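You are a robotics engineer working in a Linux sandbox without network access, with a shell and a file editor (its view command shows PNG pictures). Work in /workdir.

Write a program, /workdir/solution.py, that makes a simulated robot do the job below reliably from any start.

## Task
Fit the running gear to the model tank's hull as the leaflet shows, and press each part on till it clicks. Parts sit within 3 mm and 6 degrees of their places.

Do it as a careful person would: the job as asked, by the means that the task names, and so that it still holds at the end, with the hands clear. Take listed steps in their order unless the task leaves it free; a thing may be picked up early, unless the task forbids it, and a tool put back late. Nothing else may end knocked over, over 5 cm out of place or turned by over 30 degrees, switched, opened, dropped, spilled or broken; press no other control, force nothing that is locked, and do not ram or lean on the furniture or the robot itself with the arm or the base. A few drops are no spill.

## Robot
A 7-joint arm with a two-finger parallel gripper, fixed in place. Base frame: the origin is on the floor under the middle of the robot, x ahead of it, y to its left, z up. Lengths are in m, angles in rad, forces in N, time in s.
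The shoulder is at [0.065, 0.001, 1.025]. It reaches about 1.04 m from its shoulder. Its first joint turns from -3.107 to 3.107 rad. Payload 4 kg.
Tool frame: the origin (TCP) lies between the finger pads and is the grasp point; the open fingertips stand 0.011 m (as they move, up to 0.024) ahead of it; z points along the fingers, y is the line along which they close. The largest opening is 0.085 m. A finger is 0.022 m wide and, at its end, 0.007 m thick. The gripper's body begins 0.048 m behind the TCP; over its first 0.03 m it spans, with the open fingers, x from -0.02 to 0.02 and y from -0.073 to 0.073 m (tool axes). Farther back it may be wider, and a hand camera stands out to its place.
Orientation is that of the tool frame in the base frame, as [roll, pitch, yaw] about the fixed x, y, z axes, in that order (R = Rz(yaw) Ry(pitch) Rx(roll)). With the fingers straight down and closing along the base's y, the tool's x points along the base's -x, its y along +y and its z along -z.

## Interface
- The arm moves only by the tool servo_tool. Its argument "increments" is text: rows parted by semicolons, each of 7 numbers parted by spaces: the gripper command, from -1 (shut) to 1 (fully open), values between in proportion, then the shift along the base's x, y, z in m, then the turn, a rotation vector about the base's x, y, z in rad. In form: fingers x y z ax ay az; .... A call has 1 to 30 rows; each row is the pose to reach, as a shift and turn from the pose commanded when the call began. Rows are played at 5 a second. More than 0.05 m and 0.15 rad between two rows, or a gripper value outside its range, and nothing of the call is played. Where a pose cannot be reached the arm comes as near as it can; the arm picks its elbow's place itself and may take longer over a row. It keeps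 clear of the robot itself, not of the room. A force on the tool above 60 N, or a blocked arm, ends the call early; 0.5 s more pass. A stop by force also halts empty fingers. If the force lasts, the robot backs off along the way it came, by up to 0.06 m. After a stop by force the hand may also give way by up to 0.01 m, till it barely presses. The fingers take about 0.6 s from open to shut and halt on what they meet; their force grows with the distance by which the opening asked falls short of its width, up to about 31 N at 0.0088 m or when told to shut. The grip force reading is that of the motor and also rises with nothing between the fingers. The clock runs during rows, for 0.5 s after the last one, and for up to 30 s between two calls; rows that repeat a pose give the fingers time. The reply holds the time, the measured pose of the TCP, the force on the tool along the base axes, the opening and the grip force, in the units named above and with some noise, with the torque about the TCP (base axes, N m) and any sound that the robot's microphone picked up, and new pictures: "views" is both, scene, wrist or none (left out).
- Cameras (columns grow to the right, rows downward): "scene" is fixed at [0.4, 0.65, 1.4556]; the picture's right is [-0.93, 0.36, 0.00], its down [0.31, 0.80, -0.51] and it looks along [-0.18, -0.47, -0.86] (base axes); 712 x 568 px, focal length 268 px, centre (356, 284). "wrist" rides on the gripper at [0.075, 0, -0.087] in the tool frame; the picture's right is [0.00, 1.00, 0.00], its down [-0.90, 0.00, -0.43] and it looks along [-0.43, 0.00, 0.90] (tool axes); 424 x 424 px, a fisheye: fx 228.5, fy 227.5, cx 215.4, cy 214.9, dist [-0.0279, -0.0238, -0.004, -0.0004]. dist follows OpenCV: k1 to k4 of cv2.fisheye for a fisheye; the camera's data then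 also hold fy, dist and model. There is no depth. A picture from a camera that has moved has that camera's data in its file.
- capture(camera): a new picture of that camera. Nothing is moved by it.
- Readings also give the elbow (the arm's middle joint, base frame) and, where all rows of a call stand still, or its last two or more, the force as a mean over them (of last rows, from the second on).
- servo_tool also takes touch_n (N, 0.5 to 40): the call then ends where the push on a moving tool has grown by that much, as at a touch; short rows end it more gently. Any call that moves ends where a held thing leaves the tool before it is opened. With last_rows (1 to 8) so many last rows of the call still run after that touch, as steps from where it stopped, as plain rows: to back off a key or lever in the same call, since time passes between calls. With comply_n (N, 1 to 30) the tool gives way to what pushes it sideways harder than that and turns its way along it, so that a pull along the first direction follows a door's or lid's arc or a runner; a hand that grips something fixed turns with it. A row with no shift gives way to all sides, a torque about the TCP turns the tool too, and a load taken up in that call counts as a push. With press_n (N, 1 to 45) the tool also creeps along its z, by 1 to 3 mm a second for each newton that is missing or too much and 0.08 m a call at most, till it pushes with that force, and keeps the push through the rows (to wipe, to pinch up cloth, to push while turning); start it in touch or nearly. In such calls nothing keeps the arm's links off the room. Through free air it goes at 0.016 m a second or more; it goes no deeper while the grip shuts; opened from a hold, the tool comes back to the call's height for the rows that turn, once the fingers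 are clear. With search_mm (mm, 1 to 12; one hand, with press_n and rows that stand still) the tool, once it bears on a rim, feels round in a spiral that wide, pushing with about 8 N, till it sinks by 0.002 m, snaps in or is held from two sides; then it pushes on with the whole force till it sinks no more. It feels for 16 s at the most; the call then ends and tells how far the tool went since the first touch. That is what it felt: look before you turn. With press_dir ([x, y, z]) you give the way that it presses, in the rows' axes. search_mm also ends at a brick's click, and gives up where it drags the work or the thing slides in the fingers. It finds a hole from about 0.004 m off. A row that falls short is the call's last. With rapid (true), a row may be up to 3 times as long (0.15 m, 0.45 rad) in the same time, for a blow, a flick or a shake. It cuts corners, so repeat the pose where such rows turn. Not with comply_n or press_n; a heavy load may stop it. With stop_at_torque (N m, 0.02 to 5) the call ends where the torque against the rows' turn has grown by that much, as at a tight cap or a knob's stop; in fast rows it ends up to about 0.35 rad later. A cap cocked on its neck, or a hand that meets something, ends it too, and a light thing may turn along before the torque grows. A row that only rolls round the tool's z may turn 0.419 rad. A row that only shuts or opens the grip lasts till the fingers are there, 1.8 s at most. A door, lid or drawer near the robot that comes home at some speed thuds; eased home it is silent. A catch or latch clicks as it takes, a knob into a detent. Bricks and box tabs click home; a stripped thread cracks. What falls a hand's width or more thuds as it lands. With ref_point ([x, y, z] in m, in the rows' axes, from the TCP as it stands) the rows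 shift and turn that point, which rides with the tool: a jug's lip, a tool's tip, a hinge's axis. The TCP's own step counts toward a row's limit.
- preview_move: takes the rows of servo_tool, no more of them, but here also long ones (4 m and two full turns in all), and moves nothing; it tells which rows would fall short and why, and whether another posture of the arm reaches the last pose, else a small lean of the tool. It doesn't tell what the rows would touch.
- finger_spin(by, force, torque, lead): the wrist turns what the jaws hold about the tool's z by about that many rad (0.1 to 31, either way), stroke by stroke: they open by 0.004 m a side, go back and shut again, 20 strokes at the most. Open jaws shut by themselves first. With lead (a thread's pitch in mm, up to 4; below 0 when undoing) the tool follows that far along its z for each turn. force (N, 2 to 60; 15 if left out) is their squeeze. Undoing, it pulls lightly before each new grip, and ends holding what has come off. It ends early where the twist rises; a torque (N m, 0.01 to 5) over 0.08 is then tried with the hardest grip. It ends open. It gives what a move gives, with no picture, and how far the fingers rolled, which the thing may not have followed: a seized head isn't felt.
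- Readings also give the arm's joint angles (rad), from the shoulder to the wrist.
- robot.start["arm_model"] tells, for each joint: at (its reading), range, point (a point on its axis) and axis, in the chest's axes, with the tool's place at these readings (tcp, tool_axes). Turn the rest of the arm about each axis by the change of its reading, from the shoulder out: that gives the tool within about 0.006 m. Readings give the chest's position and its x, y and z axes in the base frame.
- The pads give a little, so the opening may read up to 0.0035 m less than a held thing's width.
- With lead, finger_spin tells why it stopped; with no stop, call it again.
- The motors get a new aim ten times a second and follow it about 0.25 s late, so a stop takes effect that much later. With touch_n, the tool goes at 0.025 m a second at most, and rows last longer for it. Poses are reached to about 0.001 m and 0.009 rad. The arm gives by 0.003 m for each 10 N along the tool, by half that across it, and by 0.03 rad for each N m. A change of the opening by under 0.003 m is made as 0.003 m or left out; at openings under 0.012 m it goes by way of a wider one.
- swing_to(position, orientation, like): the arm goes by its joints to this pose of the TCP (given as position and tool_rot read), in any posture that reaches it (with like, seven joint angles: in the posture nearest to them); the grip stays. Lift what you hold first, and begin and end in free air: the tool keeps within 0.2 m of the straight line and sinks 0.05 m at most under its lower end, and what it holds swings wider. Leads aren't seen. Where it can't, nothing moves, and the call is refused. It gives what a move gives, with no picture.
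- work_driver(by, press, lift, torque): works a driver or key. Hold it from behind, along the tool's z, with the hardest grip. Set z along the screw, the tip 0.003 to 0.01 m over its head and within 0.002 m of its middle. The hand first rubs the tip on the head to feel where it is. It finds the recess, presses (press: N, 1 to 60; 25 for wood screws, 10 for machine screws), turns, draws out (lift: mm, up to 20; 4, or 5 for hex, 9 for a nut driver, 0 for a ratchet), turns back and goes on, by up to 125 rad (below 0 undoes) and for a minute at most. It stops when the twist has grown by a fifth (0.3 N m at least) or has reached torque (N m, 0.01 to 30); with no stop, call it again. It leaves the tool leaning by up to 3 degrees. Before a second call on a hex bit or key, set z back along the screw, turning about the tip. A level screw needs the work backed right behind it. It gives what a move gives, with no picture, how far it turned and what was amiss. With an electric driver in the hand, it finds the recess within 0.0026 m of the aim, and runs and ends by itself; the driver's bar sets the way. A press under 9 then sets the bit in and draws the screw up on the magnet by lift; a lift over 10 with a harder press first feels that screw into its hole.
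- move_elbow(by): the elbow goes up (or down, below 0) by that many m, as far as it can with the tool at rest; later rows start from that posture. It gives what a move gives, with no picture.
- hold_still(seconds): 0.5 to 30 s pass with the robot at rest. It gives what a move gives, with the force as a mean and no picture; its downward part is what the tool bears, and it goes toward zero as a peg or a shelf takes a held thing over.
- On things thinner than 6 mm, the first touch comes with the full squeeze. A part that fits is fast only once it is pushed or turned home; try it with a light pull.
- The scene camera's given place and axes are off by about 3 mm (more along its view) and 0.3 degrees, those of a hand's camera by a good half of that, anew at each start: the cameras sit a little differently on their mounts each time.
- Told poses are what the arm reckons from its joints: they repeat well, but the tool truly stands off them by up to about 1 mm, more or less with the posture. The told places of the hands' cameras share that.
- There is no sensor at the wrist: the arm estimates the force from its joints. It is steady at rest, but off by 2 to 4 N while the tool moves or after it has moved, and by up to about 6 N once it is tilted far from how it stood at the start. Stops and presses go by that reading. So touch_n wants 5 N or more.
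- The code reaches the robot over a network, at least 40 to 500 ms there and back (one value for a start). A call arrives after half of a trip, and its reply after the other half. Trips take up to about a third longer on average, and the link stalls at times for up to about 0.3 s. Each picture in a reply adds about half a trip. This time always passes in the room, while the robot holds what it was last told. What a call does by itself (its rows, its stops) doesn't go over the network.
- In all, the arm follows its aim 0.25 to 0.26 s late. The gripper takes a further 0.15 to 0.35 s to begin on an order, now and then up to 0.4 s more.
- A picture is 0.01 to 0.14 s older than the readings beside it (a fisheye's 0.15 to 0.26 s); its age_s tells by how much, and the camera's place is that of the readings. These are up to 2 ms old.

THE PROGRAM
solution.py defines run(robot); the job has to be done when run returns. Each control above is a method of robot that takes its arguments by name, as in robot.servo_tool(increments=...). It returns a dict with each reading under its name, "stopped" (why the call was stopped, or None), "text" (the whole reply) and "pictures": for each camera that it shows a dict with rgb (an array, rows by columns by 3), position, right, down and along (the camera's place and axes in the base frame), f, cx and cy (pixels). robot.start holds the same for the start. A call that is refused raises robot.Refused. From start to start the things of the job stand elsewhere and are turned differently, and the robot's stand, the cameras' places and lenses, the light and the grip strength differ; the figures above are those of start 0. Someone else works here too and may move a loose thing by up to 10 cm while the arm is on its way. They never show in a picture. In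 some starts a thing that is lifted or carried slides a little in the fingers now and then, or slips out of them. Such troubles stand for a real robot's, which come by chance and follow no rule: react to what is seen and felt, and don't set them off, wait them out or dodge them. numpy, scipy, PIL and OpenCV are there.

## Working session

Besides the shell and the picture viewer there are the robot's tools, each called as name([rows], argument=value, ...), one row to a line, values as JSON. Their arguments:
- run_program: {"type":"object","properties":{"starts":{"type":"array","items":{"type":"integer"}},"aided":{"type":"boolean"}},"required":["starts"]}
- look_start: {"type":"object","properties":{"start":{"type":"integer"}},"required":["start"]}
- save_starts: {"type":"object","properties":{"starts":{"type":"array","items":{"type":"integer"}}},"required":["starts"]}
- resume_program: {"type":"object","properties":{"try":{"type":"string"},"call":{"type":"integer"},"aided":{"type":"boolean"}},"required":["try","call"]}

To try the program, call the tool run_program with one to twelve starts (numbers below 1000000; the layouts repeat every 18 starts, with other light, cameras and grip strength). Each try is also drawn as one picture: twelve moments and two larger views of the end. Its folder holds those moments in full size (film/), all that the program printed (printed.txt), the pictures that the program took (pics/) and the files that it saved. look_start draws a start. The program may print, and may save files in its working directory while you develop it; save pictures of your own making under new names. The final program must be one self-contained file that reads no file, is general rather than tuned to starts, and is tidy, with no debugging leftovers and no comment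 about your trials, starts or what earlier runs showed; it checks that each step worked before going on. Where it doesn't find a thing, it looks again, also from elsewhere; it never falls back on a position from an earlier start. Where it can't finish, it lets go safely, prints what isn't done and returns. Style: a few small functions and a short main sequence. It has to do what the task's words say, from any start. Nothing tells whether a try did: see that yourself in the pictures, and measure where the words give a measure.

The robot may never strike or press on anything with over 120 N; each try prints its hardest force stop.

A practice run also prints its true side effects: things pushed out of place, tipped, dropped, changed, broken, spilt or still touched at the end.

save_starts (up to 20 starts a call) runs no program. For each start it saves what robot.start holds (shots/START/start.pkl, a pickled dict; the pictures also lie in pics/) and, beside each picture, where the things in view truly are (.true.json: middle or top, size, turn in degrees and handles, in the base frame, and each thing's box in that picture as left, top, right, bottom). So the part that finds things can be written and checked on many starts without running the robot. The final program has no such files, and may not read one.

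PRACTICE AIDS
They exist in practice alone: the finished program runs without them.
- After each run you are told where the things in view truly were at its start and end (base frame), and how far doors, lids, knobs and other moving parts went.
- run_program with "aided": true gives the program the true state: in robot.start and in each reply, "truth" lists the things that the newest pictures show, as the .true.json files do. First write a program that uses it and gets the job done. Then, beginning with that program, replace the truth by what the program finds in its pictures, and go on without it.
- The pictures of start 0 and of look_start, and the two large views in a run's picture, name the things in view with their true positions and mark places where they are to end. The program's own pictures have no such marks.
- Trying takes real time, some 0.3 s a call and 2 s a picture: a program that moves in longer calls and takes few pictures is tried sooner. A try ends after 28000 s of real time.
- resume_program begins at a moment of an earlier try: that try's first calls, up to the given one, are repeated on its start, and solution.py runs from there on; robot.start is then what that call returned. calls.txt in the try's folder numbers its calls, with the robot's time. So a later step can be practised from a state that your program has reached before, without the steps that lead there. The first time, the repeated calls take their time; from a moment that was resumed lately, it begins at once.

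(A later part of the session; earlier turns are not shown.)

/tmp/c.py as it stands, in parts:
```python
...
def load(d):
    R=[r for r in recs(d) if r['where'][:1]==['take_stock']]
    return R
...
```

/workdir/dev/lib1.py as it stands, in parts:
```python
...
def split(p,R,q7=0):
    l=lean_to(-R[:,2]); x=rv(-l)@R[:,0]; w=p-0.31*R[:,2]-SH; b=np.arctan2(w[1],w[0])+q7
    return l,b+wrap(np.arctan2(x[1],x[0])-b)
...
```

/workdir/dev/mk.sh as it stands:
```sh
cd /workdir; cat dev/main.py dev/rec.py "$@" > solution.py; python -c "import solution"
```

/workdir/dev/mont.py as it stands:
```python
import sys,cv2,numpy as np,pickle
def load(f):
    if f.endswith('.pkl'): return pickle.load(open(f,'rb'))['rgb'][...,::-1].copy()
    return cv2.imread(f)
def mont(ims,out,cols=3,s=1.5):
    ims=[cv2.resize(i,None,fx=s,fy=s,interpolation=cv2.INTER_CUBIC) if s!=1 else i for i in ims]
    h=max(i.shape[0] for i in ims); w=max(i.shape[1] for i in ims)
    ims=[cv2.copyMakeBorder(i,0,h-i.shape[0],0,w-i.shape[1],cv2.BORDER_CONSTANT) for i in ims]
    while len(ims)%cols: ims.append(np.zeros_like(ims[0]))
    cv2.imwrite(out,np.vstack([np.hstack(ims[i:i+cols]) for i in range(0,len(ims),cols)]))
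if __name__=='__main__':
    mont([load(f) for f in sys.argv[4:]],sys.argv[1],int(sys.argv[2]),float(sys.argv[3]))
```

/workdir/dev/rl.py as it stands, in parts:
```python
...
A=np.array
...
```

```bash
cd /workdir && sh dev/mk.sh
```

```text
(no output)
```

run_program(starts=[38,40,41,44,46,47,48,50,51,53,54,55], aided=true)

```text
start 38: the program ran to its end; ended at 523 s after 273 calls; force stops 0; side effects: none; picture: runs/015_start38/film.png
truly, at the start (base frame, m): inner road wheel middle [0.693, 0.22, 0.763], turned -90.0 degrees; outer road wheel middle [0.758, -0.216, 0.759], turned 13.0 degrees; inner road wheel middle [0.701, 0.296, 0.763], turned -90.0 degrees; outer road wheel middle [0.7, -0.324, 0.761], turned 93.0 degrees; inner road wheel middle [0.613, 0.22, 0.763], turned -90.0 degrees; outer road wheel middle [0.761, -0.3, 0.759], turned 89.0 degrees; inner road wheel middle [0.621, 0.296, 0.763], turned -90.0 degrees; outer road wheel middle [0.621, -0.296, 0.766], turned -90.0 degrees; idler wheel middle [0.551, 0.079, 0.757], turned -80.0 degrees; final drive housing middle [0.535, 0.283, 0.761], turned 98.0 degrees; drive sprocket middle [0.473, -0.203, 0.757], turned -114.0 degrees; sprocket hub cover middle [0.527, -0.293, 0.757], turned -2.0 degrees; tank hull middle [0.671, 0.0, 0.809], turned -90.0 degrees; tank project board middle [0.625, 0.0, 0.752], turned -90.0 degrees
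truly, at the end (base frame, m): inner road wheel middle [0.643, 0.049, 0.852], turned -100.0 degrees; outer road wheel middle [0.643, 0.077, 0.868], turned 108.0 degrees; inner road wheel middle [0.643, 0.105, 0.852], turned -89.0 degrees; outer road wheel middle [0.643, -0.035, 0.868], turned 42.0 degrees; inner road wheel middle [0.643, -0.007, 0.852], turned -148.0 degrees; outer road wheel middle [0.643, 0.021, 0.868], turned 178.0 degrees; inner road wheel middle [0.643, -0.063, 0.852], turned -90.0 degrees; outer road wheel middle [0.643, -0.091, 0.868], turned -80.0 degrees; idler wheel middle [0.675, 0.144, 0.856], turned -36.0 degrees; drive sprocket middle [0.679, -0.138, 0.86], turned -179.0 degrees; sprocket hub cover middle [0.679, -0.138, 0.87], turned 3.0 degrees; tank hull middle [0.671, 0.0, 0.809], turned -90.0 degrees; tank project board middle [0.625, 0.0, 0.752], turned -90.0 degrees; tank leaflet middle [0.977, 0.079, 0.873], turned -74.0 degrees
truly, parts that move: brown carton left wall turns from 90 (shut) to 0 (open) degrees: 2 at the start, 2 to 2 on the way, 2 at the end; brown carton left top flap turns from 90 (shut) to 0 (open) degrees: 0 at the start, 0 to 0 on the way, 0 at the end; brown carton left bottom flap turns from 90 (shut) to 0 (open) degrees: 0 at the start, 0 to 0 on the way, 0 at the end; brown carton front top flap turns from 90 (shut) to 0 (open) degrees: 0 at the start, 0 to 0 on the way, 0 at the end; brown carton front bottom flap turns from 90 (shut) to 0 (open) degrees: 0 at the start, 0 to 0 on the way, 0 at the end
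clock 523.2 calls 273

start 40: the program ran to its end; ended at 662 s after 322 calls; force stops 0; side effects: none; picture: runs/015_start40/film.png
truly, at the start (base frame, m): inner road wheel middle [0.228, 0.54, 0.763], turned -45.0 degrees; outer road wheel middle [0.54, 0.228, 0.766], turned -45.0 degrees; inner road wheel middle [0.18, 0.599, 0.763], turned -45.0 degrees; outer road wheel middle [0.514, 0.033, 0.756], turned -17.0 degrees; inner road wheel middle [0.172, 0.483, 0.763], turned -45.0 degrees; outer road wheel middle [0.312, 0.276, 0.759], turned 85.0 degrees; inner road wheel middle [0.124, 0.542, 0.763], turned -45.0 degrees; outer road wheel middle [0.571, 0.111, 0.759], turned -150.0 degrees; idler wheel middle [0.327, 0.139, 0.755], turned -50.0 degrees; final drive housing middle [0.131, 0.4, 0.761], turned -86.0 degrees; drive sprocket middle [0.423, 0.113, 0.761], turned -120.0 degrees; sprocket hub cover middle [0.213, 0.265, 0.757], turned 178.0 degrees; tank hull middle [0.368, 0.368, 0.809], turned -45.0 degrees; tank project board middle [0.336, 0.336, 0.752], turned -45.0 degrees
truly, at the end (base frame, m): inner road wheel middle [0.314, 0.383, 0.852], turned -55.0 degrees; outer road wheel middle [0.295, 0.403, 0.868], turned -42.0 degrees; inner road wheel middle [0.275, 0.423, 0.852], turned -55.0 degrees; outer road wheel middle [0.413, 0.284, 0.868], turned -27.0 degrees; inner road wheel middle [0.354, 0.344, 0.852], turned -105.0 degrees; outer road wheel middle [0.334, 0.364, 0.868], turned 152.0 degrees; inner road wheel middle [0.393, 0.304, 0.852], turned -55.0 degrees; outer road wheel middle [0.374, 0.324, 0.868], turned -145.0 degrees; idler wheel middle [0.27, 0.473, 0.856], turned -22.0 degrees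; drive sprocket middle [0.472, 0.276, 0.86], turned -115.0 degrees; sprocket hub cover middle [0.472, 0.276, 0.87], turned 3.0 degrees; tank hull middle [0.369, 0.368, 0.809], turned -45.0 degrees; tank project board middle [0.336, 0.336, 0.752], turned -45.0 degrees; tank leaflet middle [0.57, 0.576, 0.873], turned -50.0 degrees
truly, parts that move: brown carton left bottom flap turns from 90 (shut) to 0 (open) degrees: 0 at the start, 0 to 0 on the way, 0 at the end; brown carton left wall turns from 90 (shut) to 0 (open) degrees: 2 at the start, 2 to 2 on the way, 2 at the end; brown carton left top flap turns from 90 (shut) to 0 (open) degrees: 0 at the start, 0 to 0 on the way, 0 at the end; brown carton front bottom flap turns from 90 (shut) to 0 (open) degrees: 0 at the start, 0 to 0 on the way, 0 at the end
outer road wheel: it has moved
clock 661.5 calls 322

start 41: the program ran to its end; ended at 555 s after 289 calls; force stops 0; side effects: none; picture: runs/015_start41/film.png
truly, at the start (base frame, m): inner road wheel middle [0.228, 0.54, 0.763], turned -45.0 degrees; outer road wheel middle [0.559, 0.328, 0.755], turned -29.0 degrees; inner road wheel middle [0.18, 0.599, 0.763], turned -45.0 degrees; outer road wheel middle [0.476, 0.037, 0.759], turned -149.0 degrees; inner road wheel middle [0.172, 0.483, 0.763], turned -45.0 degrees; outer road wheel middle [0.424, 0.115, 0.759], turned -16.0 degrees; inner road wheel middle [0.124, 0.542, 0.763], turned -45.0 degrees; outer road wheel middle [0.639, 0.15, 0.755], turned 62.0 degrees; idler wheel middle [0.066, 0.506, 0.757], turned 81.0 degrees; final drive housing middle [0.397, 0.186, 0.764], turned 155.0 degrees; drive sprocket middle [0.312, 0.244, 0.768], turned -45.0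 degrees; sprocket hub cover middle [0.503, 0.095, 0.757], turned -118.0 degrees; tank hull middle [0.368, 0.368, 0.809], turned -45.0 degrees; tank project board middle [0.336, 0.336, 0.752], turned -45.0 degrees
truly, at the end (base frame, m): inner road wheel middle [0.314, 0.383, 0.852], turned -55.0 degrees; outer road wheel middle [0.374, 0.324, 0.868], turned 25.0 degrees; inner road wheel middle [0.275, 0.423, 0.852], turned -55.0 degrees; outer road wheel middle [0.294, 0.403, 0.868], turned -145.0 degrees; inner road wheel middle [0.354, 0.344, 0.852], turned -109.0 degrees; outer road wheel middle [0.334, 0.364, 0.868], turned 4.0 degrees; inner road wheel middle [0.393, 0.304, 0.852], turned -55.0 degrees; outer road wheel middle [0.413, 0.284, 0.868], turned 76.0 degrees; idler wheel middle [0.27, 0.473, 0.856], turned 61.0 degrees; final drive housing middle [0.468, 0.28, 0.849], turned -44.0 degrees; drive sprocket middle [0.472, 0.277, 0.86], turned -85.0 degrees; sprocket hub cover middle [0.472, 0.277, 0.87], turned -108.0 degrees; tank hull middle [0.369, 0.369, 0.809], turned -45.0 degrees; tank project board middle [0.336, 0.336, 0.752], turned -45.0 degrees; tank leaflet middle [0.654, 0.494, 0.873], turned -57.0 degrees
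truly, parts that move: brown carton left bottom flap turns from 90 (shut) to 0 (open) degrees: 0 at the start, 0 to 0 on the way, 0 at the end; brown carton left wall turns from 90 (shut) to 0 (open) degrees: 2 at the start, 2 to 2 on the way, 2 at the end; brown carton left top flap turns from 90 (shut) to 0 (open) degrees: 0 at the start, 0 to 0 on the way, 0 at the end; brown carton front bottom flap turns from 90 (shut) to 0 (open) degrees: 0 at the start, 0 to 0 on the way, 0 at the end
clock 555.4 calls 289

start 44: the program ran to its end; ended at 570 s after 289 calls; force stops 0; side effects: none; picture: runs/015_start44/film.png
truly, at the start (base frame, m): inner road wheel middle [0.493, 0.22, 0.763], turned -90.0 degrees; outer road wheel middle [0.493, -0.22, 0.766], turned -90.0 degrees; inner road wheel middle [0.501, 0.296, 0.763], turned -90.0 degrees; outer road wheel middle [0.552, -0.301, 0.759], turned -155.0 degrees; inner road wheel middle [0.413, 0.22, 0.763], turned -90.0 degrees; outer road wheel middle [0.323, -0.104, 0.759], turned 117.0 degrees; inner road wheel middle [0.421, 0.296, 0.763], turned -90.0 degrees; outer road wheel middle [0.397, -0.28, 0.763], turned -109.0 degrees; idler wheel middle [0.296, 0.138, 0.757], turned -151.0 degrees; final drive housing middle [0.315, 0.057, 0.761], turned 89.0 degrees; drive sprocket middle [0.291, -0.173, 0.761], turned 103.0 degrees; sprocket hub cover middle [0.327, -0.273, 0.757], turned -146.0 degrees; tank hull middle [0.471, 0.0, 0.809], turned -90.0 degrees
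truly, at the end (base frame, m): inner road wheel middle [0.443, 0.049, 0.852], turned -101.0 degrees; outer road wheel middle [0.443, -0.035, 0.868], turned -80.0 degrees; inner road wheel middle [0.443, 0.105, 0.852], turned -100.0 degrees; outer road wheel middle [0.443, 0.077, 0.868], turned -150.0 degrees; inner road wheel middle [0.443, -0.007, 0.852], turned -152.0 degrees; outer road wheel middle [0.443, 0.021, 0.868], turned 121.0 degrees; inner road wheel middle [0.443, -0.063, 0.852], turned -100.0 degrees; outer road wheel middle [0.443, -0.091, 0.868], turned -124.0 degrees; idler wheel middle [0.475, 0.144, 0.856], turned -160.0 degrees; final drive housing middle [0.479, -0.133, 0.849], turned -90.0 degrees; drive sprocket middle [0.479, -0.138, 0.86], turned 118.0 degrees; sprocket hub cover middle [0.479, -0.138, 0.87], turned -126.0 degrees; tank hull middle [0.471, 0.0, 0.809], turned -90.0 degrees; tank project board middle [0.425, 0.0, 0.752], turned -90.0 degrees; tank leaflet middle [0.774, -0.117, 0.873], turned -69.0 degrees
truly, parts that move: brown carton left wall turns from 90 (shut) to 0 (open) degrees: 2 at the start, 2 to 2 on the way, 2 at the end; brown carton left bottom flap turns from 90 (shut) to 0 (open) degrees: 0 at the start, 0 to 0 on the way, 0 at the end; brown carton front bottom flap turns from 90 (shut) to 0 (open) degrees: 0 at the start, 0 to 0 on the way, 0 at the end; brown carton left top flap turns from 90 (shut) to 0 (open) degrees: 0 at the start, 0 to 0 on the way, 0 at the end
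clock 569.5 calls 289

start 46: the program ran to its end; ended at 627 s after 308 calls; force stops 0; side effects: none; picture: runs/015_start46/film.png
truly, at the start (base frame, m): inner road wheel middle [0.228, 0.681, 0.763], turned -45.0 degrees; outer road wheel middle [0.598, 0.426, 0.756], turned 7.0 degrees; inner road wheel middle [0.18, 0.74, 0.763], turned -45.0 degrees; outer road wheel middle [0.563, 0.28, 0.763], turned -69.0 degrees; inner road wheel middle [0.172, 0.624, 0.763], turned -45.0 degrees; outer road wheel middle [0.393, 0.272, 0.759], turned -42.0 degrees; inner road wheel middle [0.124, 0.684, 0.763], turned -45.0 degrees; outer road wheel middle [0.687, 0.348, 0.754], turned -61.0 degrees; idler wheel middle [0.111, 0.513, 0.757], turned -62.0 degrees; final drive housing middle [0.087, 0.591, 0.761], turned -58.0 degrees; drive sprocket middle [0.268, 0.392, 0.761], turned 27.0 degrees; sprocket hub cover middle [0.464, 0.341, 0.757], turned 80.0 degrees; tank hull middle [0.368, 0.51, 0.809], turned -45.0 degrees
truly, at the end (base frame, m): inner road wheel middle [0.314, 0.525, 0.852], turned -60.0 degrees; outer road wheel middle [0.334, 0.505, 0.868], turned -5.0 degrees; inner road wheel middle [0.275, 0.565, 0.852], turned -145.0 degrees; outer road wheel middle [0.413, 0.426, 0.868], turned -105.0 degrees; inner road wheel middle [0.354, 0.485, 0.852], turned -60.0 degrees; outer road wheel middle [0.294, 0.545, 0.868], turned -22.0 degrees; inner road wheel middle [0.393, 0.446, 0.852], turned -56.0 degrees; outer road wheel middle [0.374, 0.466, 0.868], turned -49.0 degrees; idler wheel middle [0.27, 0.615, 0.856], turned -72.0 degrees; drive sprocket middle [0.472, 0.418, 0.86], turned 12.0 degrees; sprocket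 hub cover middle [0.472, 0.418, 0.87], turned 91.0 degrees; tank hull middle [0.369, 0.51, 0.809], turned -45.0 degrees; tank project board middle [0.336, 0.478, 0.752], turned -45.0 degrees; tank leaflet middle [0.609, 0.679, 0.873], turned -35.0 degrees
truly, parts that move: brown carton left bottom flap turns from 90 (shut) to 0 (open) degrees: 0 at the start, 0 to 0 on the way, 0 at the end; brown carton left wall turns from 90 (shut) to 0 (open) degrees: 2 at the start, 2 to 2 on the way, 2 at the end; brown carton front bottom flap turns from 90 (shut) to 0 (open) degrees: 0 at the start, 0 to 0 on the way, 0 at the end; brown carton left top flap turns from 90 (shut) to 0 (open) degrees: 0 at the start, 0 to 0 on the way, 0 at the end
clock 626.8 calls 308

start 47: the program ran to its end; ended at 571 s after 314 calls; force stops 0; side effects: none; picture: runs/015_start47/film.png
truly, at the start (base frame, m): inner road wheel middle [0.61, -0.158, 0.763], turned -135.0 degrees; outer road wheel middle [0.311, -0.499, 0.759], turned 57.0 degrees; inner road wheel middle [0.67, -0.11, 0.763], turned -135.0 degrees; outer road wheel middle [0.265, -0.431, 0.759], turned -62.0 degrees; inner road wheel middle [0.554, -0.101, 0.763], turned -135.0 degrees; outer road wheel middle [0.264, -0.612, 0.754], turned 143.0 degrees; inner road wheel middle [0.613, -0.053, 0.763], turned -135.0 degrees; outer road wheel middle [0.116, -0.465, 0.754], turned -156.0 degrees; idler wheel middle [0.501, 0.008, 0.757], turned 74.0 degrees; final drive housing middle [0.158, -0.399, 0.761], turned 109.0 degrees; drive sprocket middle [0.315, -0.275, 0.761], turned -7.0 degrees; sprocket hub cover middle [0.179, -0.233, 0.75], turned 75.0 degrees; tank hull middle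 [0.439, -0.298, 0.809], turned -135.0 degrees
truly, at the end (base frame, m): inner road wheel middle [0.454, -0.244, 0.852], turned -151.0 degrees; outer road wheel middle [0.474, -0.224, 0.868], turned 43.0 degrees; inner road wheel middle [0.494, -0.204, 0.852], turned -145.0 degrees; outer road wheel middle [0.434, -0.263, 0.868], turned -17.0 degrees; inner road wheel middle [0.415, -0.283, 0.852], turned 165.0 degrees; outer road wheel middle [0.355, -0.343, 0.868], turned 161.0 degrees; inner road wheel middle [0.375, -0.323, 0.852], turned -145.0 degrees; outer road wheel middle [0.395, -0.303, 0.868], turned -142.0 degrees; idler wheel middle [0.544, -0.199, 0.856], turned 55.0 degrees; final drive housing middle [0.351, -0.398, 0.849], turned -135.0 degrees; drive sprocket middle [0.347, -0.401, 0.86], turned -36.0 degrees; sprocket hub cover middle [0.347, -0.401, 0.87], turned 73.0 degrees; tank hull middle [0.439, -0.298, 0.809], turned -135.0 degrees; tank project board middle [0.407, -0.265, 0.752], turned -135.0 degrees; tank leaflet middle [0.732, -0.416, 0.873], turned -141.0 degrees
truly, parts that move: brown carton left bottom flap turns from 90 (shut) to 0 (open) degrees: 0 at the start, 0 to 0 on the way, 0 at the end; brown carton left wall turns from 90 (shut) to 0 (open) degrees: 2 at the start, 2 to 2 on the way, 2 at the end; brown carton left top flap turns from 90 (shut) to 0 (open) degrees: 0 at the start, 0 to 0 on the way, 0 at the end
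clock 570.5 calls 314

start 48: the program ran to its end; ended at 551 s after 301 calls; force stops 0; side effects: none; picture: runs/015_start48/film.png
truly, at the start (base frame, m): inner road wheel middle [0.543, 0.22, 0.763], turned -90.0 degrees; outer road wheel middle [0.641, -0.233, 0.748], turned 83.0 degrees; inner road wheel middle [0.551, 0.296, 0.763], turned -90.0 degrees; outer road wheel middle [0.421, -0.15, 0.759], turned 103.0 degrees; inner road wheel middle [0.463, 0.22, 0.763], turned -90.0 degrees; outer road wheel middle [0.315, -0.059, 0.754], turned -112.0 degrees; inner road wheel middle [0.471, 0.296, 0.763], turned -90.0 degrees; outer road wheel middle [0.467, -0.347, 0.754], turned 31.0 degrees; idler wheel middle [0.338, 0.115, 0.757], turned 28.0 degrees; final drive housing middle [0.358, 0.25, 0.761], turned 127.0 degrees; drive sprocket middle [0.392, -0.237, 0.761], turned -3.0 degrees; sprocket hub cover middle [0.49, -0.204, 0.757], turned 150.0 degrees; tank hull middle [0.521, 0.0, 0.809], turned -90.0 degrees; tank project board middle [0.475, 0.0, 0.752], turned -90.0 degrees
truly, at the end (base frame, m): inner road wheel middle [0.493, 0.049, 0.852], turned -100.0 degrees; outer road wheel middle [0.493, 0.021, 0.868], turned 158.0 degrees; inner road wheel middle [0.493, 0.105, 0.852], turned -92.0 degrees; outer road wheel middle [0.493, 0.077, 0.868], turned -151.0 degrees; inner road wheel middle [0.493, -0.007, 0.852], turned -150.0 degrees; outer road wheel middle [0.493, -0.035, 0.868], turned -110.0 degrees; inner road wheel middle [0.493, -0.063, 0.852], turned -100.0 degrees; outer road wheel middle [0.494, -0.091, 0.868], turned 47.0 degrees; idler wheel middle [0.525, 0.144, 0.856], turned 27.0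 degrees; drive sprocket middle [0.53, -0.138, 0.86], turned 2.0 degrees; sprocket hub cover middle [0.53, -0.138, 0.87], turned 131.0 degrees; tank hull middle [0.521, 0.0, 0.809], turned -90.0 degrees; tank project board middle [0.475, 0.0, 0.752], turned -90.0 degrees; tank leaflet middle [0.812, 0.07, 0.873], turned -97.0 degrees
truly, parts that move: brown carton left top flap turns from 90 (shut) to 0 (open) degrees: 0 at the start, 0 to 0 on the way, 0 at the end; brown carton left wall turns from 90 (shut) to 0 (open) degrees: 2 at the start, 2 to 2 on the way, 2 at the end; brown carton left bottom flap turns from 90 (shut) to 0 (open) degrees: 0 at the start, 0 to 0 on the way, 0 at the end
clock 550.6 calls 301

start 50: the program ran to its end; ended at 1 s after 2 calls; force stops 0; side effects: none; picture: runs/015_start50/film.png
truly, at the start (base frame, m): inner road wheel middle [0.122, 0.646, 0.763], turned -45.0 degrees; outer road wheel middle [0.403, 0.488, 0.755], turned 156.0 degrees; inner road wheel middle [0.074, 0.705, 0.763], turned -45.0 degrees; outer road wheel middle [0.515, 0.299, 0.763], turned 105.0 degrees; inner road wheel middle [0.066, 0.589, 0.763], turned -45.0 degrees; outer road wheel middle [0.372, 0.15, 0.759], turned -25.0 degrees; inner road wheel middle [0.018, 0.648, 0.763], turned -45.0 degrees; outer road wheel middle [0.332, 0.231, 0.759], turned 20.0 degrees; idler wheel middle [0.04, 0.487, 0.757], turned -2.0 degrees; final drive housing middle [0.108, 0.377, 0.761], turned -68.0 degrees; drive sprocket middle [0.225, 0.23, 0.756], turned -133.0 degrees; sprocket hub cover middle [0.051, 0.406, 0.746], turned -140.0 degrees; tank hull middle [0.262, 0.474, 0.809], turned -45.0 degrees; tank project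 board middle [0.23, 0.442, 0.752], turned -45.0 degrees
truly, at the end (base frame, m): inner road wheel middle [0.122, 0.646, 0.763], turned -45.0 degrees; outer road wheel middle [0.403, 0.488, 0.755], turned 156.0 degrees; inner road wheel middle [0.074, 0.705, 0.763], turned -45.0 degrees; outer road wheel middle [0.515, 0.299, 0.763], turned 105.0 degrees; inner road wheel middle [0.066, 0.589, 0.763], turned -45.0 degrees; outer road wheel middle [0.372, 0.15, 0.759], turned -25.0 degrees; inner road wheel middle [0.018, 0.648, 0.763], turned -45.0 degrees; outer road wheel middle [0.332, 0.231, 0.759], turned 20.0 degrees; idler wheel middle [0.04, 0.487, 0.757], turned -2.0 degrees; final drive housing middle [0.108, 0.377, 0.761], turned -68.0 degrees; drive sprocket middle [0.225, 0.23, 0.756], turned -133.0 degrees; sprocket hub cover middle [0.051, 0.406, 0.746], turned -140.0 degrees; tank hull middle [0.262, 0.474, 0.809], turned -45.0 degrees; tank project board middle [0.23, 0.442, 0.752], turned -45.0 degrees
Stopped: the robot refused a move: it found no way there; nothing moved. Not fitted: inner road wheel, inner road wheel, inner road wheel, inner road wheel, outer road wheel, outer road wheel, outer road wheel, outer road wheel, idler wheel, final drive housing, drive sprocket, sprocket hub cover
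clock 1.4 calls 1

start 51: the program ran to its end; ended at 488 s after 275 calls; force stops 0; side effects: none; picture: runs/015_start51/film.png
truly, at the start (base frame, m): inner road wheel middle [0.264, 0.646, 0.763], turned -45.0 degrees; outer road wheel middle [0.598, 0.368, 0.759], turned -108.0 degrees; inner road wheel middle [0.216, 0.705, 0.763], turned -45.0 degrees; outer road wheel middle [0.664, 0.243, 0.754], turned 53.0 degrees; inner road wheel middle [0.207, 0.589, 0.763], turned -45.0 degrees; outer road wheel middle [0.381, 0.24, 0.759], turned 19.0 degrees; inner road wheel middle [0.159, 0.648, 0.763], turned -45.0 degrees; outer road wheel middle [0.594, 0.176, 0.755], turned 145.0 degrees; idler wheel middle [0.347, 0.35, 0.765], turned 1.0 degrees; final drive housing middle [0.117, 0.548, 0.761], turned -58.0 degrees; drive sprocket middle [0.471, 0.175, 0.761], turned -162.0 degrees; sprocket hub cover middle [0.485, 0.286, 0.757], turned 63.0 degrees; tank hull middle [0.404, 0.474, 0.809], turned -45.0 degrees; tank project board middle [0.371, 0.442, 0.752], turned -45.0 degrees
truly, at the end (base frame, m): inner road wheel middle [0.349, 0.489, 0.852], turned -60.0 degrees; outer road wheel middle [0.369, 0.47, 0.868], turned -153.0 degrees; inner road wheel middle [0.31, 0.529, 0.852], turned -141.0 degrees; outer road wheel middle [0.409, 0.43, 0.868], turned 66.0 degrees; inner road wheel middle [0.389, 0.45, 0.852], turned -105.0 degrees; outer road wheel middle [0.33, 0.509, 0.868], turned 44.0 degrees; inner road wheel middle [0.429, 0.41, 0.852], turned -49.0 degrees; outer road wheel middle [0.448, 0.39, 0.868], turned 158.0 degrees; idler wheel middle [0.305, 0.579, 0.856], turned -34.0 degrees; final drive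 housing middle [0.503, 0.386, 0.849], turned -46.0 degrees; drive sprocket middle [0.507, 0.383, 0.86], turned -162.0 degrees; sprocket hub cover middle [0.507, 0.383, 0.87], turned 58.0 degrees; tank hull middle [0.404, 0.475, 0.809], turned -45.0 degrees; tank project board middle [0.371, 0.442, 0.752], turned -45.0 degrees; tank leaflet middle [0.585, 0.706, 0.873], turned -27.0 degrees
truly, parts that move: brown carton left top flap turns from 90 (shut) to 0 (open) degrees: 0 at the start, 0 to 0 on the way, 0 at the end; brown carton left wall turns from 90 (shut) to 0 (open) degrees: 2 at the start, 2 to 2 on the way, 2 at the end; brown carton left bottom flap turns from 90 (shut) to 0 (open) degrees: 0 at the start, 0 to 0 on the way, 0 at the end; brown carton front bottom flap turns from 90 (shut) to 0 (open) degrees: 0 at the start, 0 to 0 on the way, 0 at the end
clock 487.9 calls 275

start 53: the program ran to its end; ended at 484 s after 283 calls; force stops 0; side effects: none; picture: runs/015_start53/film.png
truly, at the start (base frame, m): inner road wheel middle [0.228, 0.54, 0.763], turned -45.0 degrees; outer road wheel middle [0.58, 0.286, 0.759], turned 14.0 degrees; inner road wheel middle [0.18, 0.599, 0.763], turned -45.0 degrees; outer road wheel middle [0.587, 0.109, 0.756], turned 134.0 degrees; inner road wheel middle [0.172, 0.483, 0.763], turned -45.0 degrees; outer road wheel middle [0.286, 0.21, 0.759], turned -45.0 degrees; inner road wheel middle [0.124, 0.542, 0.763], turned -45.0 degrees; outer road wheel middle [0.415, 0.148, 0.759], turned 67.0 degrees; idler wheel middle [0.18, 0.409, 0.757], turned -56.0 degrees; final drive housing middle [0.25, 0.278, 0.761], turned -35.0 degrees; drive sprocket middle [0.491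, 0.064, 0.761], turned 133.0 degrees; sprocket hub cover middle [0.105, 0.386, 0.757], turned 67.0 degrees; tank hull middle [0.368, 0.368, 0.809], turned -45.0 degrees; tank project board middle [0.336, 0.336, 0.752], turned -45.0 degrees
truly, at the end (base frame, m): inner road wheel middle [0.314, 0.383, 0.852], turned -55.0 degrees; outer road wheel middle [0.294, 0.403, 0.868], turned 24.0 degrees; inner road wheel middle [0.275, 0.423, 0.852], turned -55.0 degrees; outer road wheel middle [0.413, 0.284, 0.868], turned 148.0 degrees; inner road wheel middle [0.354, 0.344, 0.852], turned -110.0 degrees; outer road wheel middle [0.334, 0.364, 0.868], turned -20.0 degrees; inner road wheel middle [0.393, 0.304, 0.852], turned -47.0 degrees; outer road wheel middle [0.374, 0.324, 0.868], turned 88.0 degrees; idler wheel middle [0.27, 0.473, 0.856], turned 24.0 degrees; final drive housing middle [0.468, 0.28, 0.849], turned -46.0 degrees; drive sprocket middle [0.472, 0.277, 0.86], turned 144.0 degrees; sprocket hub cover middle [0.472, 0.277, 0.87], turned -53.0 degrees; tank hull middle [0.369, 0.369, 0.809], turned -45.0 degrees; tank project board middle [0.336, 0.336, 0.752], turned -45.0 degrees; tank leaflet middle [0.549, 0.601, 0.873], turned -39.0 degrees
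truly, parts that move: brown carton left wall turns from 90 (shut) to 0 (open) degrees: 2 at the start, 2 to 2 on the way, 2 at the end; brown carton left top flap turns from 90 (shut) to 0 (open) degrees: 0 at the start, 0 to 0 on the way, 0 at the end; brown carton left bottom flap turns from 90 (shut) to 0 (open) degrees: 0 at the start, 0 to 0 on the way, 0 at the end; brown carton front bottom flap turns from 90 (shut) to 0 (open) degrees: 0 at the start, 0 to 0 on the way, 0 at the end
clock 484.4 calls 283

start 54: the program ran to its end; ended at 673 s after 295 calls; force stops 0; side effects: none; picture: runs/015_start54/film.png
truly, at the start (base frame, m): inner road wheel middle [0.299, 0.61, 0.763], turned -45.0 degrees; outer road wheel middle [0.634, 0.33, 0.759], turned 175.0 degrees; inner road wheel middle [0.251, 0.67, 0.763], turned -45.0 degrees; outer road wheel middle [0.537, 0.141, 0.759], turned -120.0 degrees; inner road wheel middle [0.243, 0.554, 0.763], turned -45.0 degrees; outer road wheel middle [0.472, 0.207, 0.759], turned 176.0 degrees; inner road wheel middle [0.194, 0.613, 0.763], turned -45.0 degrees; outer road wheel middle [0.711, 0.276, 0.759], turned -121.0 degrees; idler wheel middle [0.144, 0.544, 0.757], turned 110.0 degrees; final drive housing middle [0.56, 0.215, 0.764], turned 138.0 degrees; drive sprocket middle [0.341, 0.402, 0.761], turned 42.0 degrees; sprocket hub cover middle [0.317, 0.339, 0.757], turned 113.0 degrees; tank hull middle [0.439, 0.439, 0.809], turned -45.0 degrees
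truly, at the end (base frame, m): inner road wheel middle [0.385, 0.454, 0.852], turned -60.0 degrees; outer road wheel middle [0.444, 0.395, 0.868], turned 135.0 degrees; inner road wheel middle [0.345, 0.494, 0.852], turned -45.0 degrees; outer road wheel middle [0.405, 0.434, 0.868], turned -105.0 degrees; inner road wheel middle [0.425, 0.415, 0.852], turned -105.0 degrees; outer road wheel middle [0.484, 0.355, 0.868], turned -169.0 degrees; inner road wheel middle [0.464, 0.375, 0.852], turned -55.0 degrees; outer road wheel middle [0.365, 0.474, 0.868], turned -116.0 degrees; idler wheel middle [0.34, 0.544, 0.856], turned 96.0 degrees; final drive housing middle [0.539, 0.351, 0.849], turned -45.0 degrees; drive sprocket middle [0.543, 0.348, 0.86], turned 41.0 degrees; sprocket hub cover middle [0.543, 0.348, 0.87], turned 134.0 degrees; tank hull middle [0.44, 0.439, 0.809], turned -45.0 degrees; tank project board middle [0.407, 0.407, 0.752], turned -45.0 degrees; tank leaflet middle [0.679, 0.567, 0.873], turned -53.0 degrees
clock 672.9 calls 295

start 55: the program ran to its end; ended at 618 s after 326 calls; force stops 0; side effects: none; picture: runs/015_start55/film.png
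truly, at the start (base frame, m): inner road wheel middle [0.193, 0.575, 0.763], turned -45.0 degrees; outer road wheel middle [0.525, 0.282, 0.763], turned -66.0 degrees; inner road wheel middle [0.145, 0.634, 0.763], turned -45.0 degrees; outer road wheel middle [0.603, 0.251, 0.759], turned -21.0 degrees; inner road wheel middle [0.136, 0.518, 0.763], turned -45.0 degrees; outer road wheel middle [0.374, 0.166, 0.759], turned -1.0 degrees; inner road wheel middle [0.088, 0.578, 0.763], turned -45.0 degrees; outer road wheel middle [0.441, 0.098, 0.759], turned 24.0 degrees; idler wheel middle [0.2, 0.689, 0.752], turned -66.0 degrees; final drive housing middle [0.033, 0.449, 0.761], turned 122.0 degrees; drive sprocket middle [0.236, 0.267, 0.761], turned -137.0 degrees; sprocket hub cover middle [0.443, 0.182, 0.757], turned -42.0 degrees; tank hull middle [0.333, 0.404, 0.809], turned -45.0 degrees; tank project board middle [0.301, 0.371, 0.752], turned -45.0 degrees; tank leaflet middle [0.59, 0.564, 0.873], turned -48.0 degrees
truly, at the end (base frame, m): inner road wheel middle [0.279, 0.419, 0.852], turned -56.0 degrees; outer road wheel middle [0.259, 0.439, 0.868], turned -117.0 degrees; inner road wheel middle [0.239, 0.458, 0.852], turned -61.0 degrees; outer road wheel middle [0.299, 0.399, 0.868], turned -6.0 degrees; inner road wheel middle [0.318, 0.379, 0.852], turned -109.0 degrees; outer road wheel middle [0.378, 0.32, 0.868], turned -163.0 degrees; inner road wheel middle [0.358, 0.34, 0.852], turned -55.0 degrees; outer road wheel middle [0.338, 0.359, 0.868], turned 34.0 degrees; idler wheel middle [0.234, 0.509, 0.856], turned -62.0 degrees; final drive housing middle [0.433, 0.316, 0.849], turned -46.0 degrees; drive sprocket middle [0.437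, 0.312, 0.86], turned -146.0 degrees; sprocket hub cover middle [0.437, 0.312, 0.87], turned -22.0 degrees; tank hull middle [0.333, 0.404, 0.809], turned -45.0 degrees; tank project board middle [0.301, 0.371, 0.752], turned -45.0 degrees; tank leaflet middle [0.59, 0.564, 0.873], turned -48.0 degrees
outer road wheel: it has slipped out
clock 617.6 calls 326
```

```bash
cd /workdir; ls runs/015_start50 runs/015_start50/pics; cat runs/015_start50/log.txt | cut -c1-200; grep -n "slipped\|left the tool" runs/015_start55/log.txt | cut -c1-200; for d in runs/015_*; do echo $d $(grep -h "^sag" $d/log.txt | awk '{print $3}') snaps $(grep -c snap $d/log.txt) search $(grep -c search_mm $d/log.txt) top $(grep -c ^push_from $d/log.txt) elbow $(grep -c move_ $d/log.txt) lay $(grep -c ^lay_down $d/log.txt); done; head -3 runs/008_start14/log.txt | cut -c1-200
```

```text
runs/015_start50:
calls.txt
film
film.png
log.txt
pics
printed.txt
solution.py

runs/015_start50/pics:
000_scene.json
000_scene.png
000_wrist.json
000_wrist.png
find_board TROUBLE the robot refused a move: it found no way there; nothing moved
   #1 1s servo [ -7.5 -42.4 393.9] t0>-96 h-135 w85.1/0 f[ 0.4 -0.2 -0.7]     q [-0.   1.6  1.9]
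260:   #181 340s servo [196.9 -93.   45.5] t0>-42 h-20 w22.8/3 f[-0.3 -0.2 -0.3]  stopped in row 1: the held thing left the tool; the commanded pose is now the measured one   q [ 0.3  0.5 -1.2]
265:put_on TROUBLE it has slipped out
runs/015_start38 -0.0 -0.0 -0.0 -0.0 0.5 -0.0 -0.0 0.5 -0.0 -0.0 -0.0 -0.0 snaps 12 search 0 top 0 elbow 0 lay 0
runs/015_start40 -0.0 -0.0 2.5 0.5 -0.0 -0.0 -0.0 -0.0 1.0 -0.0 0.5 0.5 snaps 12 search 4 top 0 elbow 0 lay 1
runs/015_start41 -0.0 0.5 -0.0 -0.0 -0.0 -0.0 -0.0 4.0 -0.0 -0.0 -0.0 0.5 snaps 12 search 0 top 0 elbow 0 lay 1
runs/015_start44 -0.0 -0.0 -0.0 -0.0 -0.0 0.5 -0.0 0.5 -0.0 -0.0 -0.0 0.5 snaps 12 search 3 top 2 elbow 0 lay 0
runs/015_start46 0.5 -0.0 -0.0 -0.0 -0.0 1.5 0.5 -0.0 -0.0 -0.0 -0.0 -0.0 snaps 12 search 1 top 0 elbow 0 lay 2
runs/015_start47 0.5 -0.0 -0.0 0.5 0.5 2.0 -0.0 -0.0 -0.0 -0.0 -0.0 1.0 snaps 12 search 0 top 2 elbow 0 lay 2
runs/015_start48 -0.0 -0.0 -0.0 -0.0 1.0 1.5 -0.0 -0.0 -0.0 -0.0 -0.0 -0.0 snaps 12 search 1 top 1 elbow 0 lay 1
runs/015_start50 snaps 0 search 0 top 0 elbow 0 lay 0
runs/015_start51 -0.0 -0.0 0.5 -0.0 -0.0 0.5 -0.0 -0.0 -0.0 -0.0 -0.0 1.0 snaps 12 search 0 top 0 elbow 0 lay 0
runs/015_start53 -0.0 -0.0 -0.0 -0.0 -0.0 -0.0 0.5 -0.0 0.5 -0.0 -0.0 -0.0 snaps 12 search 1 top 0 elbow 0 lay 0
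runs/015_start54 -0.0 -0.0 -0.0 -0.0 -0.0 0.5 -0.0 -0.0 0.5 -0.0 -0.0 -0.0 snaps 12 search 0 top 1 elbow 0 lay 1
runs/015_start55 -0.0 0.5 0.5 1.0 -0.0 -0.0 -0.0 1.0 -0.0 1.0 -0.0 -0.0 snaps 12 search 0 top 0 elbow 0 lay 1
   #1 6s swing [  0.5 -74.9 349.9] t0>-148 h90 w85.2 f[-0.7 -0.4 -0.6] position like orientation    q [ 0.   1.5 -0.5]
   #2 6s servo [  0.  -74.8 349.8] t0>-164 h90 w85.2 f[-0.6  0.1 -0.7] views    q [ 0.   1.5 -0.5]
find_board (1.5) None
```

save_starts(starts=[50,14])

```text
shots/50: start.pkl, pics/000_scene.true.json, pics/000_wrist.true.json
shots/14: start.pkl, pics/000_scene.true.json, pics/000_wrist.true.json
```

```bash
cd /workdir && cat > /tmp/s.py <<'EOF'
from rl import *
np.set_printoptions(precision=2)
for f in sorted(glob.glob('shots/*/start.pkl'),key=lambda f:int(f.split('/')[1])):
    s=pickle.load(open(f,'rb'))
    print(f.split('/')[1],A(s['position']),A(s['tool_rot']),A(s['joint angles']))
print(s['arm_model'])
EOF
dev/py /tmp/s.py | cut -c1-1500 | tail -32; dev/lg 015_start55 170 215 | grep -v "w85"
```

```text
0 [0.01 0.38 1.12] [-3.14  0.   -3.14] [ 1.7   0.16 -0.01  1.44  0.    1.54  1.43]
1 [0.43 0.16 1.04] [ 3.14  0.   -3.14] [-0.22  0.34 -0.85  1.6   0.27  1.32  2.48]
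2 [ 0.46 -0.01  1.11] [-3.14  0.    3.14] [ 2.21 -0.71  1.39  1.46  0.72  1.77  2.43]
3 [0.42 0.1  1.04] [ 3.14  0.01 -3.14] [-0.59  0.42 -1.23  1.67  0.41  1.34  2.44]
4 [0.11 0.45 1.07] [ 3.14  0.   -3.14] [ 1.55  0.33  0.12  1.38 -0.04  1.43  1.71]
5 [0.43 0.34 1.06] [ 3.14  0.   -3.14] [ 0.73  0.46 -0.03  1.22  0.01  1.46  2.39]
6 [0.35 0.3  1.1 ] [3.14 0.   3.14] [ 0.83  0.25  0.02  1.39 -0.01  1.5   2.33]
7 [0.11 0.36 1.1 ] [-3.14 -0.   -3.14] [ 1.41  0.12 -0.03  1.55  0.    1.46  1.71]
8 [0.49 0.19 1.12] [-3.14 -0.   -3.14] [ 0.02  0.46 -0.69  1.13  0.29  1.64  2.51]
9 [0.35 0.32 1.05] [-3.14  0.    3.14] [ 0.85  0.3   0.02  1.48 -0.01  1.36  2.31]
10 [0.37 0.28 1.1 ] [-3.14  0.   -3.14] [ 0.65  0.25 -0.12  1.42  0.03  1.48  2.37]
11 [ 0.35 -0.3   1.07] [-3.14  0.   -3.14] [-0.79  0.26  0.01  1.49 -0.    1.4  -2.34]
12 [0.42 0.14 1.12] [-3.14  0.    3.14] [-0.32  0.3  -0.96  1.38  0.25  1.58  2.52]
13 [-0.06  0.37  1.07] [-3.14  0.    3.14] [ 1.37  0.25 -0.67  1.53  0.16  1.41  1.09]
14 [-0.13  0.35  1.05] [ 3.14 -0.    3.14] [ 1.22  0.69 -1.56  1.56  0.69  1.57  0.37]
15 [0.23 0.4  1.09] [3.14 0.   3.14] [ 1.23  0.29  0.07  1.38 -0.02  1.48  1.98]
16 [0.39 0.19 1.1 ] [-3.14  0.   -3.14] [ 0.02  0.23 -0.64  1.49  0.14  1.47  2.48]
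17 [0.2  0.41 1.09] [ 3.14  0.   -3.14] [ 1.23  0.3  -0.01  1.37  0.01  1.48  1.9 ]
50 [0.2  0.42 1.08] [3.14 0.   3.14] [1.25 0.3  0.   1.39 0.   1.45 1.89]
{'at': [1.24966, 0.30229, 0.00192, 1.38597, 0.0007, 1.45264, 1.89211], 'range': [[-3.05433, 3.05433], [-2.19911, 2.19911], [-3.05433, 3.05433], [0.03491, 2.53073], [-3.05433, 3.05433], [-2.04204, 2.04204], [-3.05433, 3.05433]], 'point': [[0.06, 0.0, -0.1284], [0.0651, -0.0017, 0.0], [0.0909, 0.0557, 0.2008], [0.1046, 0.1172, 0.4017], [0.1643, 0.3155, 0.3772], [0.1975, 0.4153, 0.3648], [0.1976, 0.4154, 0.1974]], 'axis': [[0.0, 0.0, 1.0], [-0.9489, 0.3156, 0.0], [-0.094, -0.2825, -0.9547], [-0.9483, 0.3173, -0.0006], [-0.3152, -0.9418, 0.1172], [-0.9483, 0.3173, -0.0012], [-0.0013, -0.0003, 1.0]], 'slides': [False, False, False, False, False, False, False], 'tcp': [0.1978, 0.4154, 0.0553], 'tool_axes': [[-1.0, 0.0015, -0.0013], [0.0015, 1.0, 0.0003], [0.0013, 0.0003, -1.0]]}
recognise (1.0) outer road wheel [197. -92.9 8.] t0>-79 h0 s0.65 TRUE [197. -93.5 8.3] t0 yaw44
shows (0.0) True [197. -92.9 8.] t0>-79 h0 s0.65 0.77
choose (0.0) [197. -92.9 25.] t0>-79 h-20 cost 0.0 strain 0.0 overlap 0.0
 #175 328s [197.1 -92.9 165.3] t0>118 h-20 w54.4/0 f[-1. 0.3 1.] q [0.5 0.9 -1.4]
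 #176 333s [196.8 -92.9 48.9] t0>8 h-20 w54.4/0 f[0.1 -0.7 -0.7] touch_n q [0.3 0.5 -1.3]
 #177 334s [196.9 -92.6 49.3] t0>-25 h-20 w54.4/0 f[0.2 -0.7 -0.7] views q [0.3 0.5 -1.3]
shows (0.0) True [196.7 -92.7 8.1] t0>-31 h0 s0.69 0.81
 #178 336s [196.6 -93.3 24.7] t0>8 h-20 w54.4/0 f[0.1 0.4 1.3] touch_n q [0.3 0.4 -1.2]
 #179 338s [196.8 -93.4 24.6] t0>8 h-20 w43.5/27 f[-0.1 0.6 1.3] q [0.3 0.4 -1.2]
 #180 339s [196.6 -93.7 36.7] t0>-28 h-20 w42.8/0 f[-1.8 -0.5 -0.5] touch_n q [0.3 0.5 -1.2]
pick (1.5) hold [-0.2 0. 24.5] t0>-111 h-20
choose (0.0) [91.2 18.1 133.5] t0>111 h0 cost 0.0 strain 0.0 overlap 0.0
 #181 340s [196.9 -93. 45.5] t0>-42 h-20 w22.8/3 f[-0.3 -0.2 -0.3] stopped in row 1: the held thing left the tool q [0.3 0.5 -1.2]
 #182 345s [197.5 -93.3 165.] t0>-9 h-20 w0.0/21 f[0.6 -0.1 -1.] touch_n q [0.5 0.9 -1.4]
 #183 347s [90.9 18.5 164.9] t0>110 h0 w0.0/22 f[0. -0.1 -0.6] q [0.3 1. -1.4]
 #184 348s [91.4 17.4 154.3] t0>39 h0 w0.0/22 f[-0.6 -0.3 0.6] q [0.3 1. -1.4]
 #185 348s [91.4 17.5 154.8] t0>38 h-0 w0.0/22 f[-0.6 -0.3 0.7] views q [0.3 1. -1.4]
put_on TROUBLE it has slipped out
 #186 350s [91.4 17.5 154.7] t0>38 h-0 w8.2/0 f[-0.6 -0.3 0.6] q [0.3 1. -1.4]
 #187 351s [91.4 17.7 164.9] t0>16 h-0 w8.2/0 f[-0.3 -1. -0.8] q [0.3 1. -1.4]
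 #188 356s [-220.7 100. 164.8] t0>39 h-180 w84.7/0 f[-1.5 -1. -1.4] q [-0.5 1.3 0.8]
 #189 358s [-220.1 100. 165.] t0>39 h-180 w84.7/0 f[-1.2 -1.4 -1.1] views q [-0.5 1.3 0.8]
 #190 359s [-40.5 99.3 165.2] t0>-7 h-180 w84.7/0 f[-0.5 -0.7 0.] q [-0.5 1.2 1.1]
 #191 360s [-40.3 99.7 165.] t0>39 h-180 w84.7/0 f[-0.3 0.3 -1.1] views q [-0.5 1.2 1.1]
 #192 362s [140.5 100.1 165.] t0>18 h-180 w84.7/0 f[0.1 -1.1 -1.1] q [-0.5 1.2 1.4]
 #193 363s [140.1 100.2 165.1] t0>39 h-180 w84.7/0 f[-0.4 -0.5 -1.] views q [-0.5 1.2 1.4]
 #194 365s [320.3 100.7 165.] t0>8 h180 w84.7/0 f[-0.3 -0.9 0.] q [-0.5 1.3 1.7]
 #195 366s [320. 100.6 164.8] t0>-90 h180 w84.7/0 f[-0.2 -1.3 0.3] views q [-0.5 1.3 1.7]
 #196 372s [219.7 -90.6 164.7] t0>90 h0 w84.7/0 f[0.4 0.3 -1.4] q [0.2 0.9 -1.1]
 #197 373s [220.1 -90.8 165.] t0>38 h-0 w84.7/0 f[0.2 -0.3 -1.3] views q [0.2 0.9 -1.1]
 #198 376s [40.2 -89.7 164.9] t0>38 h-0 w84.7/0 f[0.1 -1.1 0.5] q [0.1 0.9 -1.7]
 #199 377s [40.2 -89.7 165.] t0>38 h-0 w84.7/0 f[0.1 -1.1 0.5] views q [0.1 0.9 -1.7]
 #200 378s [-140. -90. 165.1] t0>141 h-0 w84.7/0 f[-0.5 -0.5 0.4] q [0.1 0.9 -2.1]
 #201 380s [-140. -89.7 165.] t0>-169 h-0 w84.7/0 f[0.2 -0.3 -0.2] views q [0.1 0.9 -2.1]
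 #202 381s [-320.7 -89.9 164.9] t0>165 h-0 w84.7/0 f[-0.7 0.5 0.3] q [0. 1.1 -2.4]
 #203 382s [-319.6 -90.1 165.] t0>141 h-0 w84.7/0 f[-0.5 -0.3 0.2] views q [0. 1.1 -2.4]
hull_offset (0.1) [-0. 0. 0.] t0>0 h0
 #204 387s [231.6 -94. 165.2] t0>90 h0 w84.7/0 f[-0.5 -1. -0.8] q [0.3 0.9 -1.1]
 #205 388s [231.7 -94. 165.1] t0>12 h0 w84.7/0 f[-0.4 -1. -0.9] views q [0.3 0.9 -1.1]
 #206 391s [73.5 -20.3 164.8] t0>12 h0 w84.7/0 f[-0.1 -1.1 0.1] q [0.2 0.9 -1.5]
 #207 392s [73.5 -20.3 164.9] t0>12 h0 w84.7/0 f[-0.2 -1.1 0.1] views q [0.2 0.9 -1.5]
 #208 394s [73. -193.8 164.7] t0>-61 h0 w84.7/0 f[-1.6 -1.4 0.6] q [0.1 0.8 -1.6]
 #209 395s [73. -193.5 164.7] t0>-16 h0 w84.7/0 f[-1.2 -0.5 -0.5] views q [0.1 0.8 -1.6]
recognise (1.1) outer road wheel [196.9 -94. 8.] t0>-150 h-90 s0.65 TRUE [197. -93.5 8.3] t0 yaw42
shows (0.0) True [196.9 -94. 8.] t0>-150 h-90 s0.65 0.76
choose (0.1) [196.8 -94. 25.] t0>-150 h-20 cost 0.0 strain 0.0 overlap 0.0
 #210 398s [197.7 -94.1 165.4] t0>-164 h-20 w54.7/0 f[-0.1 -0.3 -0.7] q [0.3 0.9 -1.5]
 #211 403s [196.7 -93.8 48.5] t0>153 h-20 w54.7/0 f[-0.5 -0.6 0.2] touch_n q [0.3 0.5 -1.4]
 #212 404s [196.7 -93.5 49.] t0>165 h-20 w54.7/0 f[-0.5 -0.6 0.2] views q [0.3 0.5 -1.4]
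shows (0.0) True [196.6 -93.4 8.] t0>23 h-90 s0.69 0.81
 #213 406s [196.2 -94.3 24.6] t0>45 h-20 w54.7/0 f[-0.3 -1.1 0.8] touch_n q [0.2 0.4 -1.3]
 #214 408s [196.5 -94.2 25.2] t0>33 h-20 w43.5/27 f[-0.1 -1.8 -0.7] q [0.2 0.4 -1.3]
 #215 409s [196.6 -93.7 37.1] t0>33 h-20 w43.5/27 f[-0.3 -0.5 -1.] touch_n q [0.2 0.5 -1.3]
pick (2.4) hold [-0.1 0. 25.1] t0>-56 h70
choose (0.0) [90.8 17.9 134.1] t0>-124 h180 cost 0.0 strain 0.3 overlap 0.0
```

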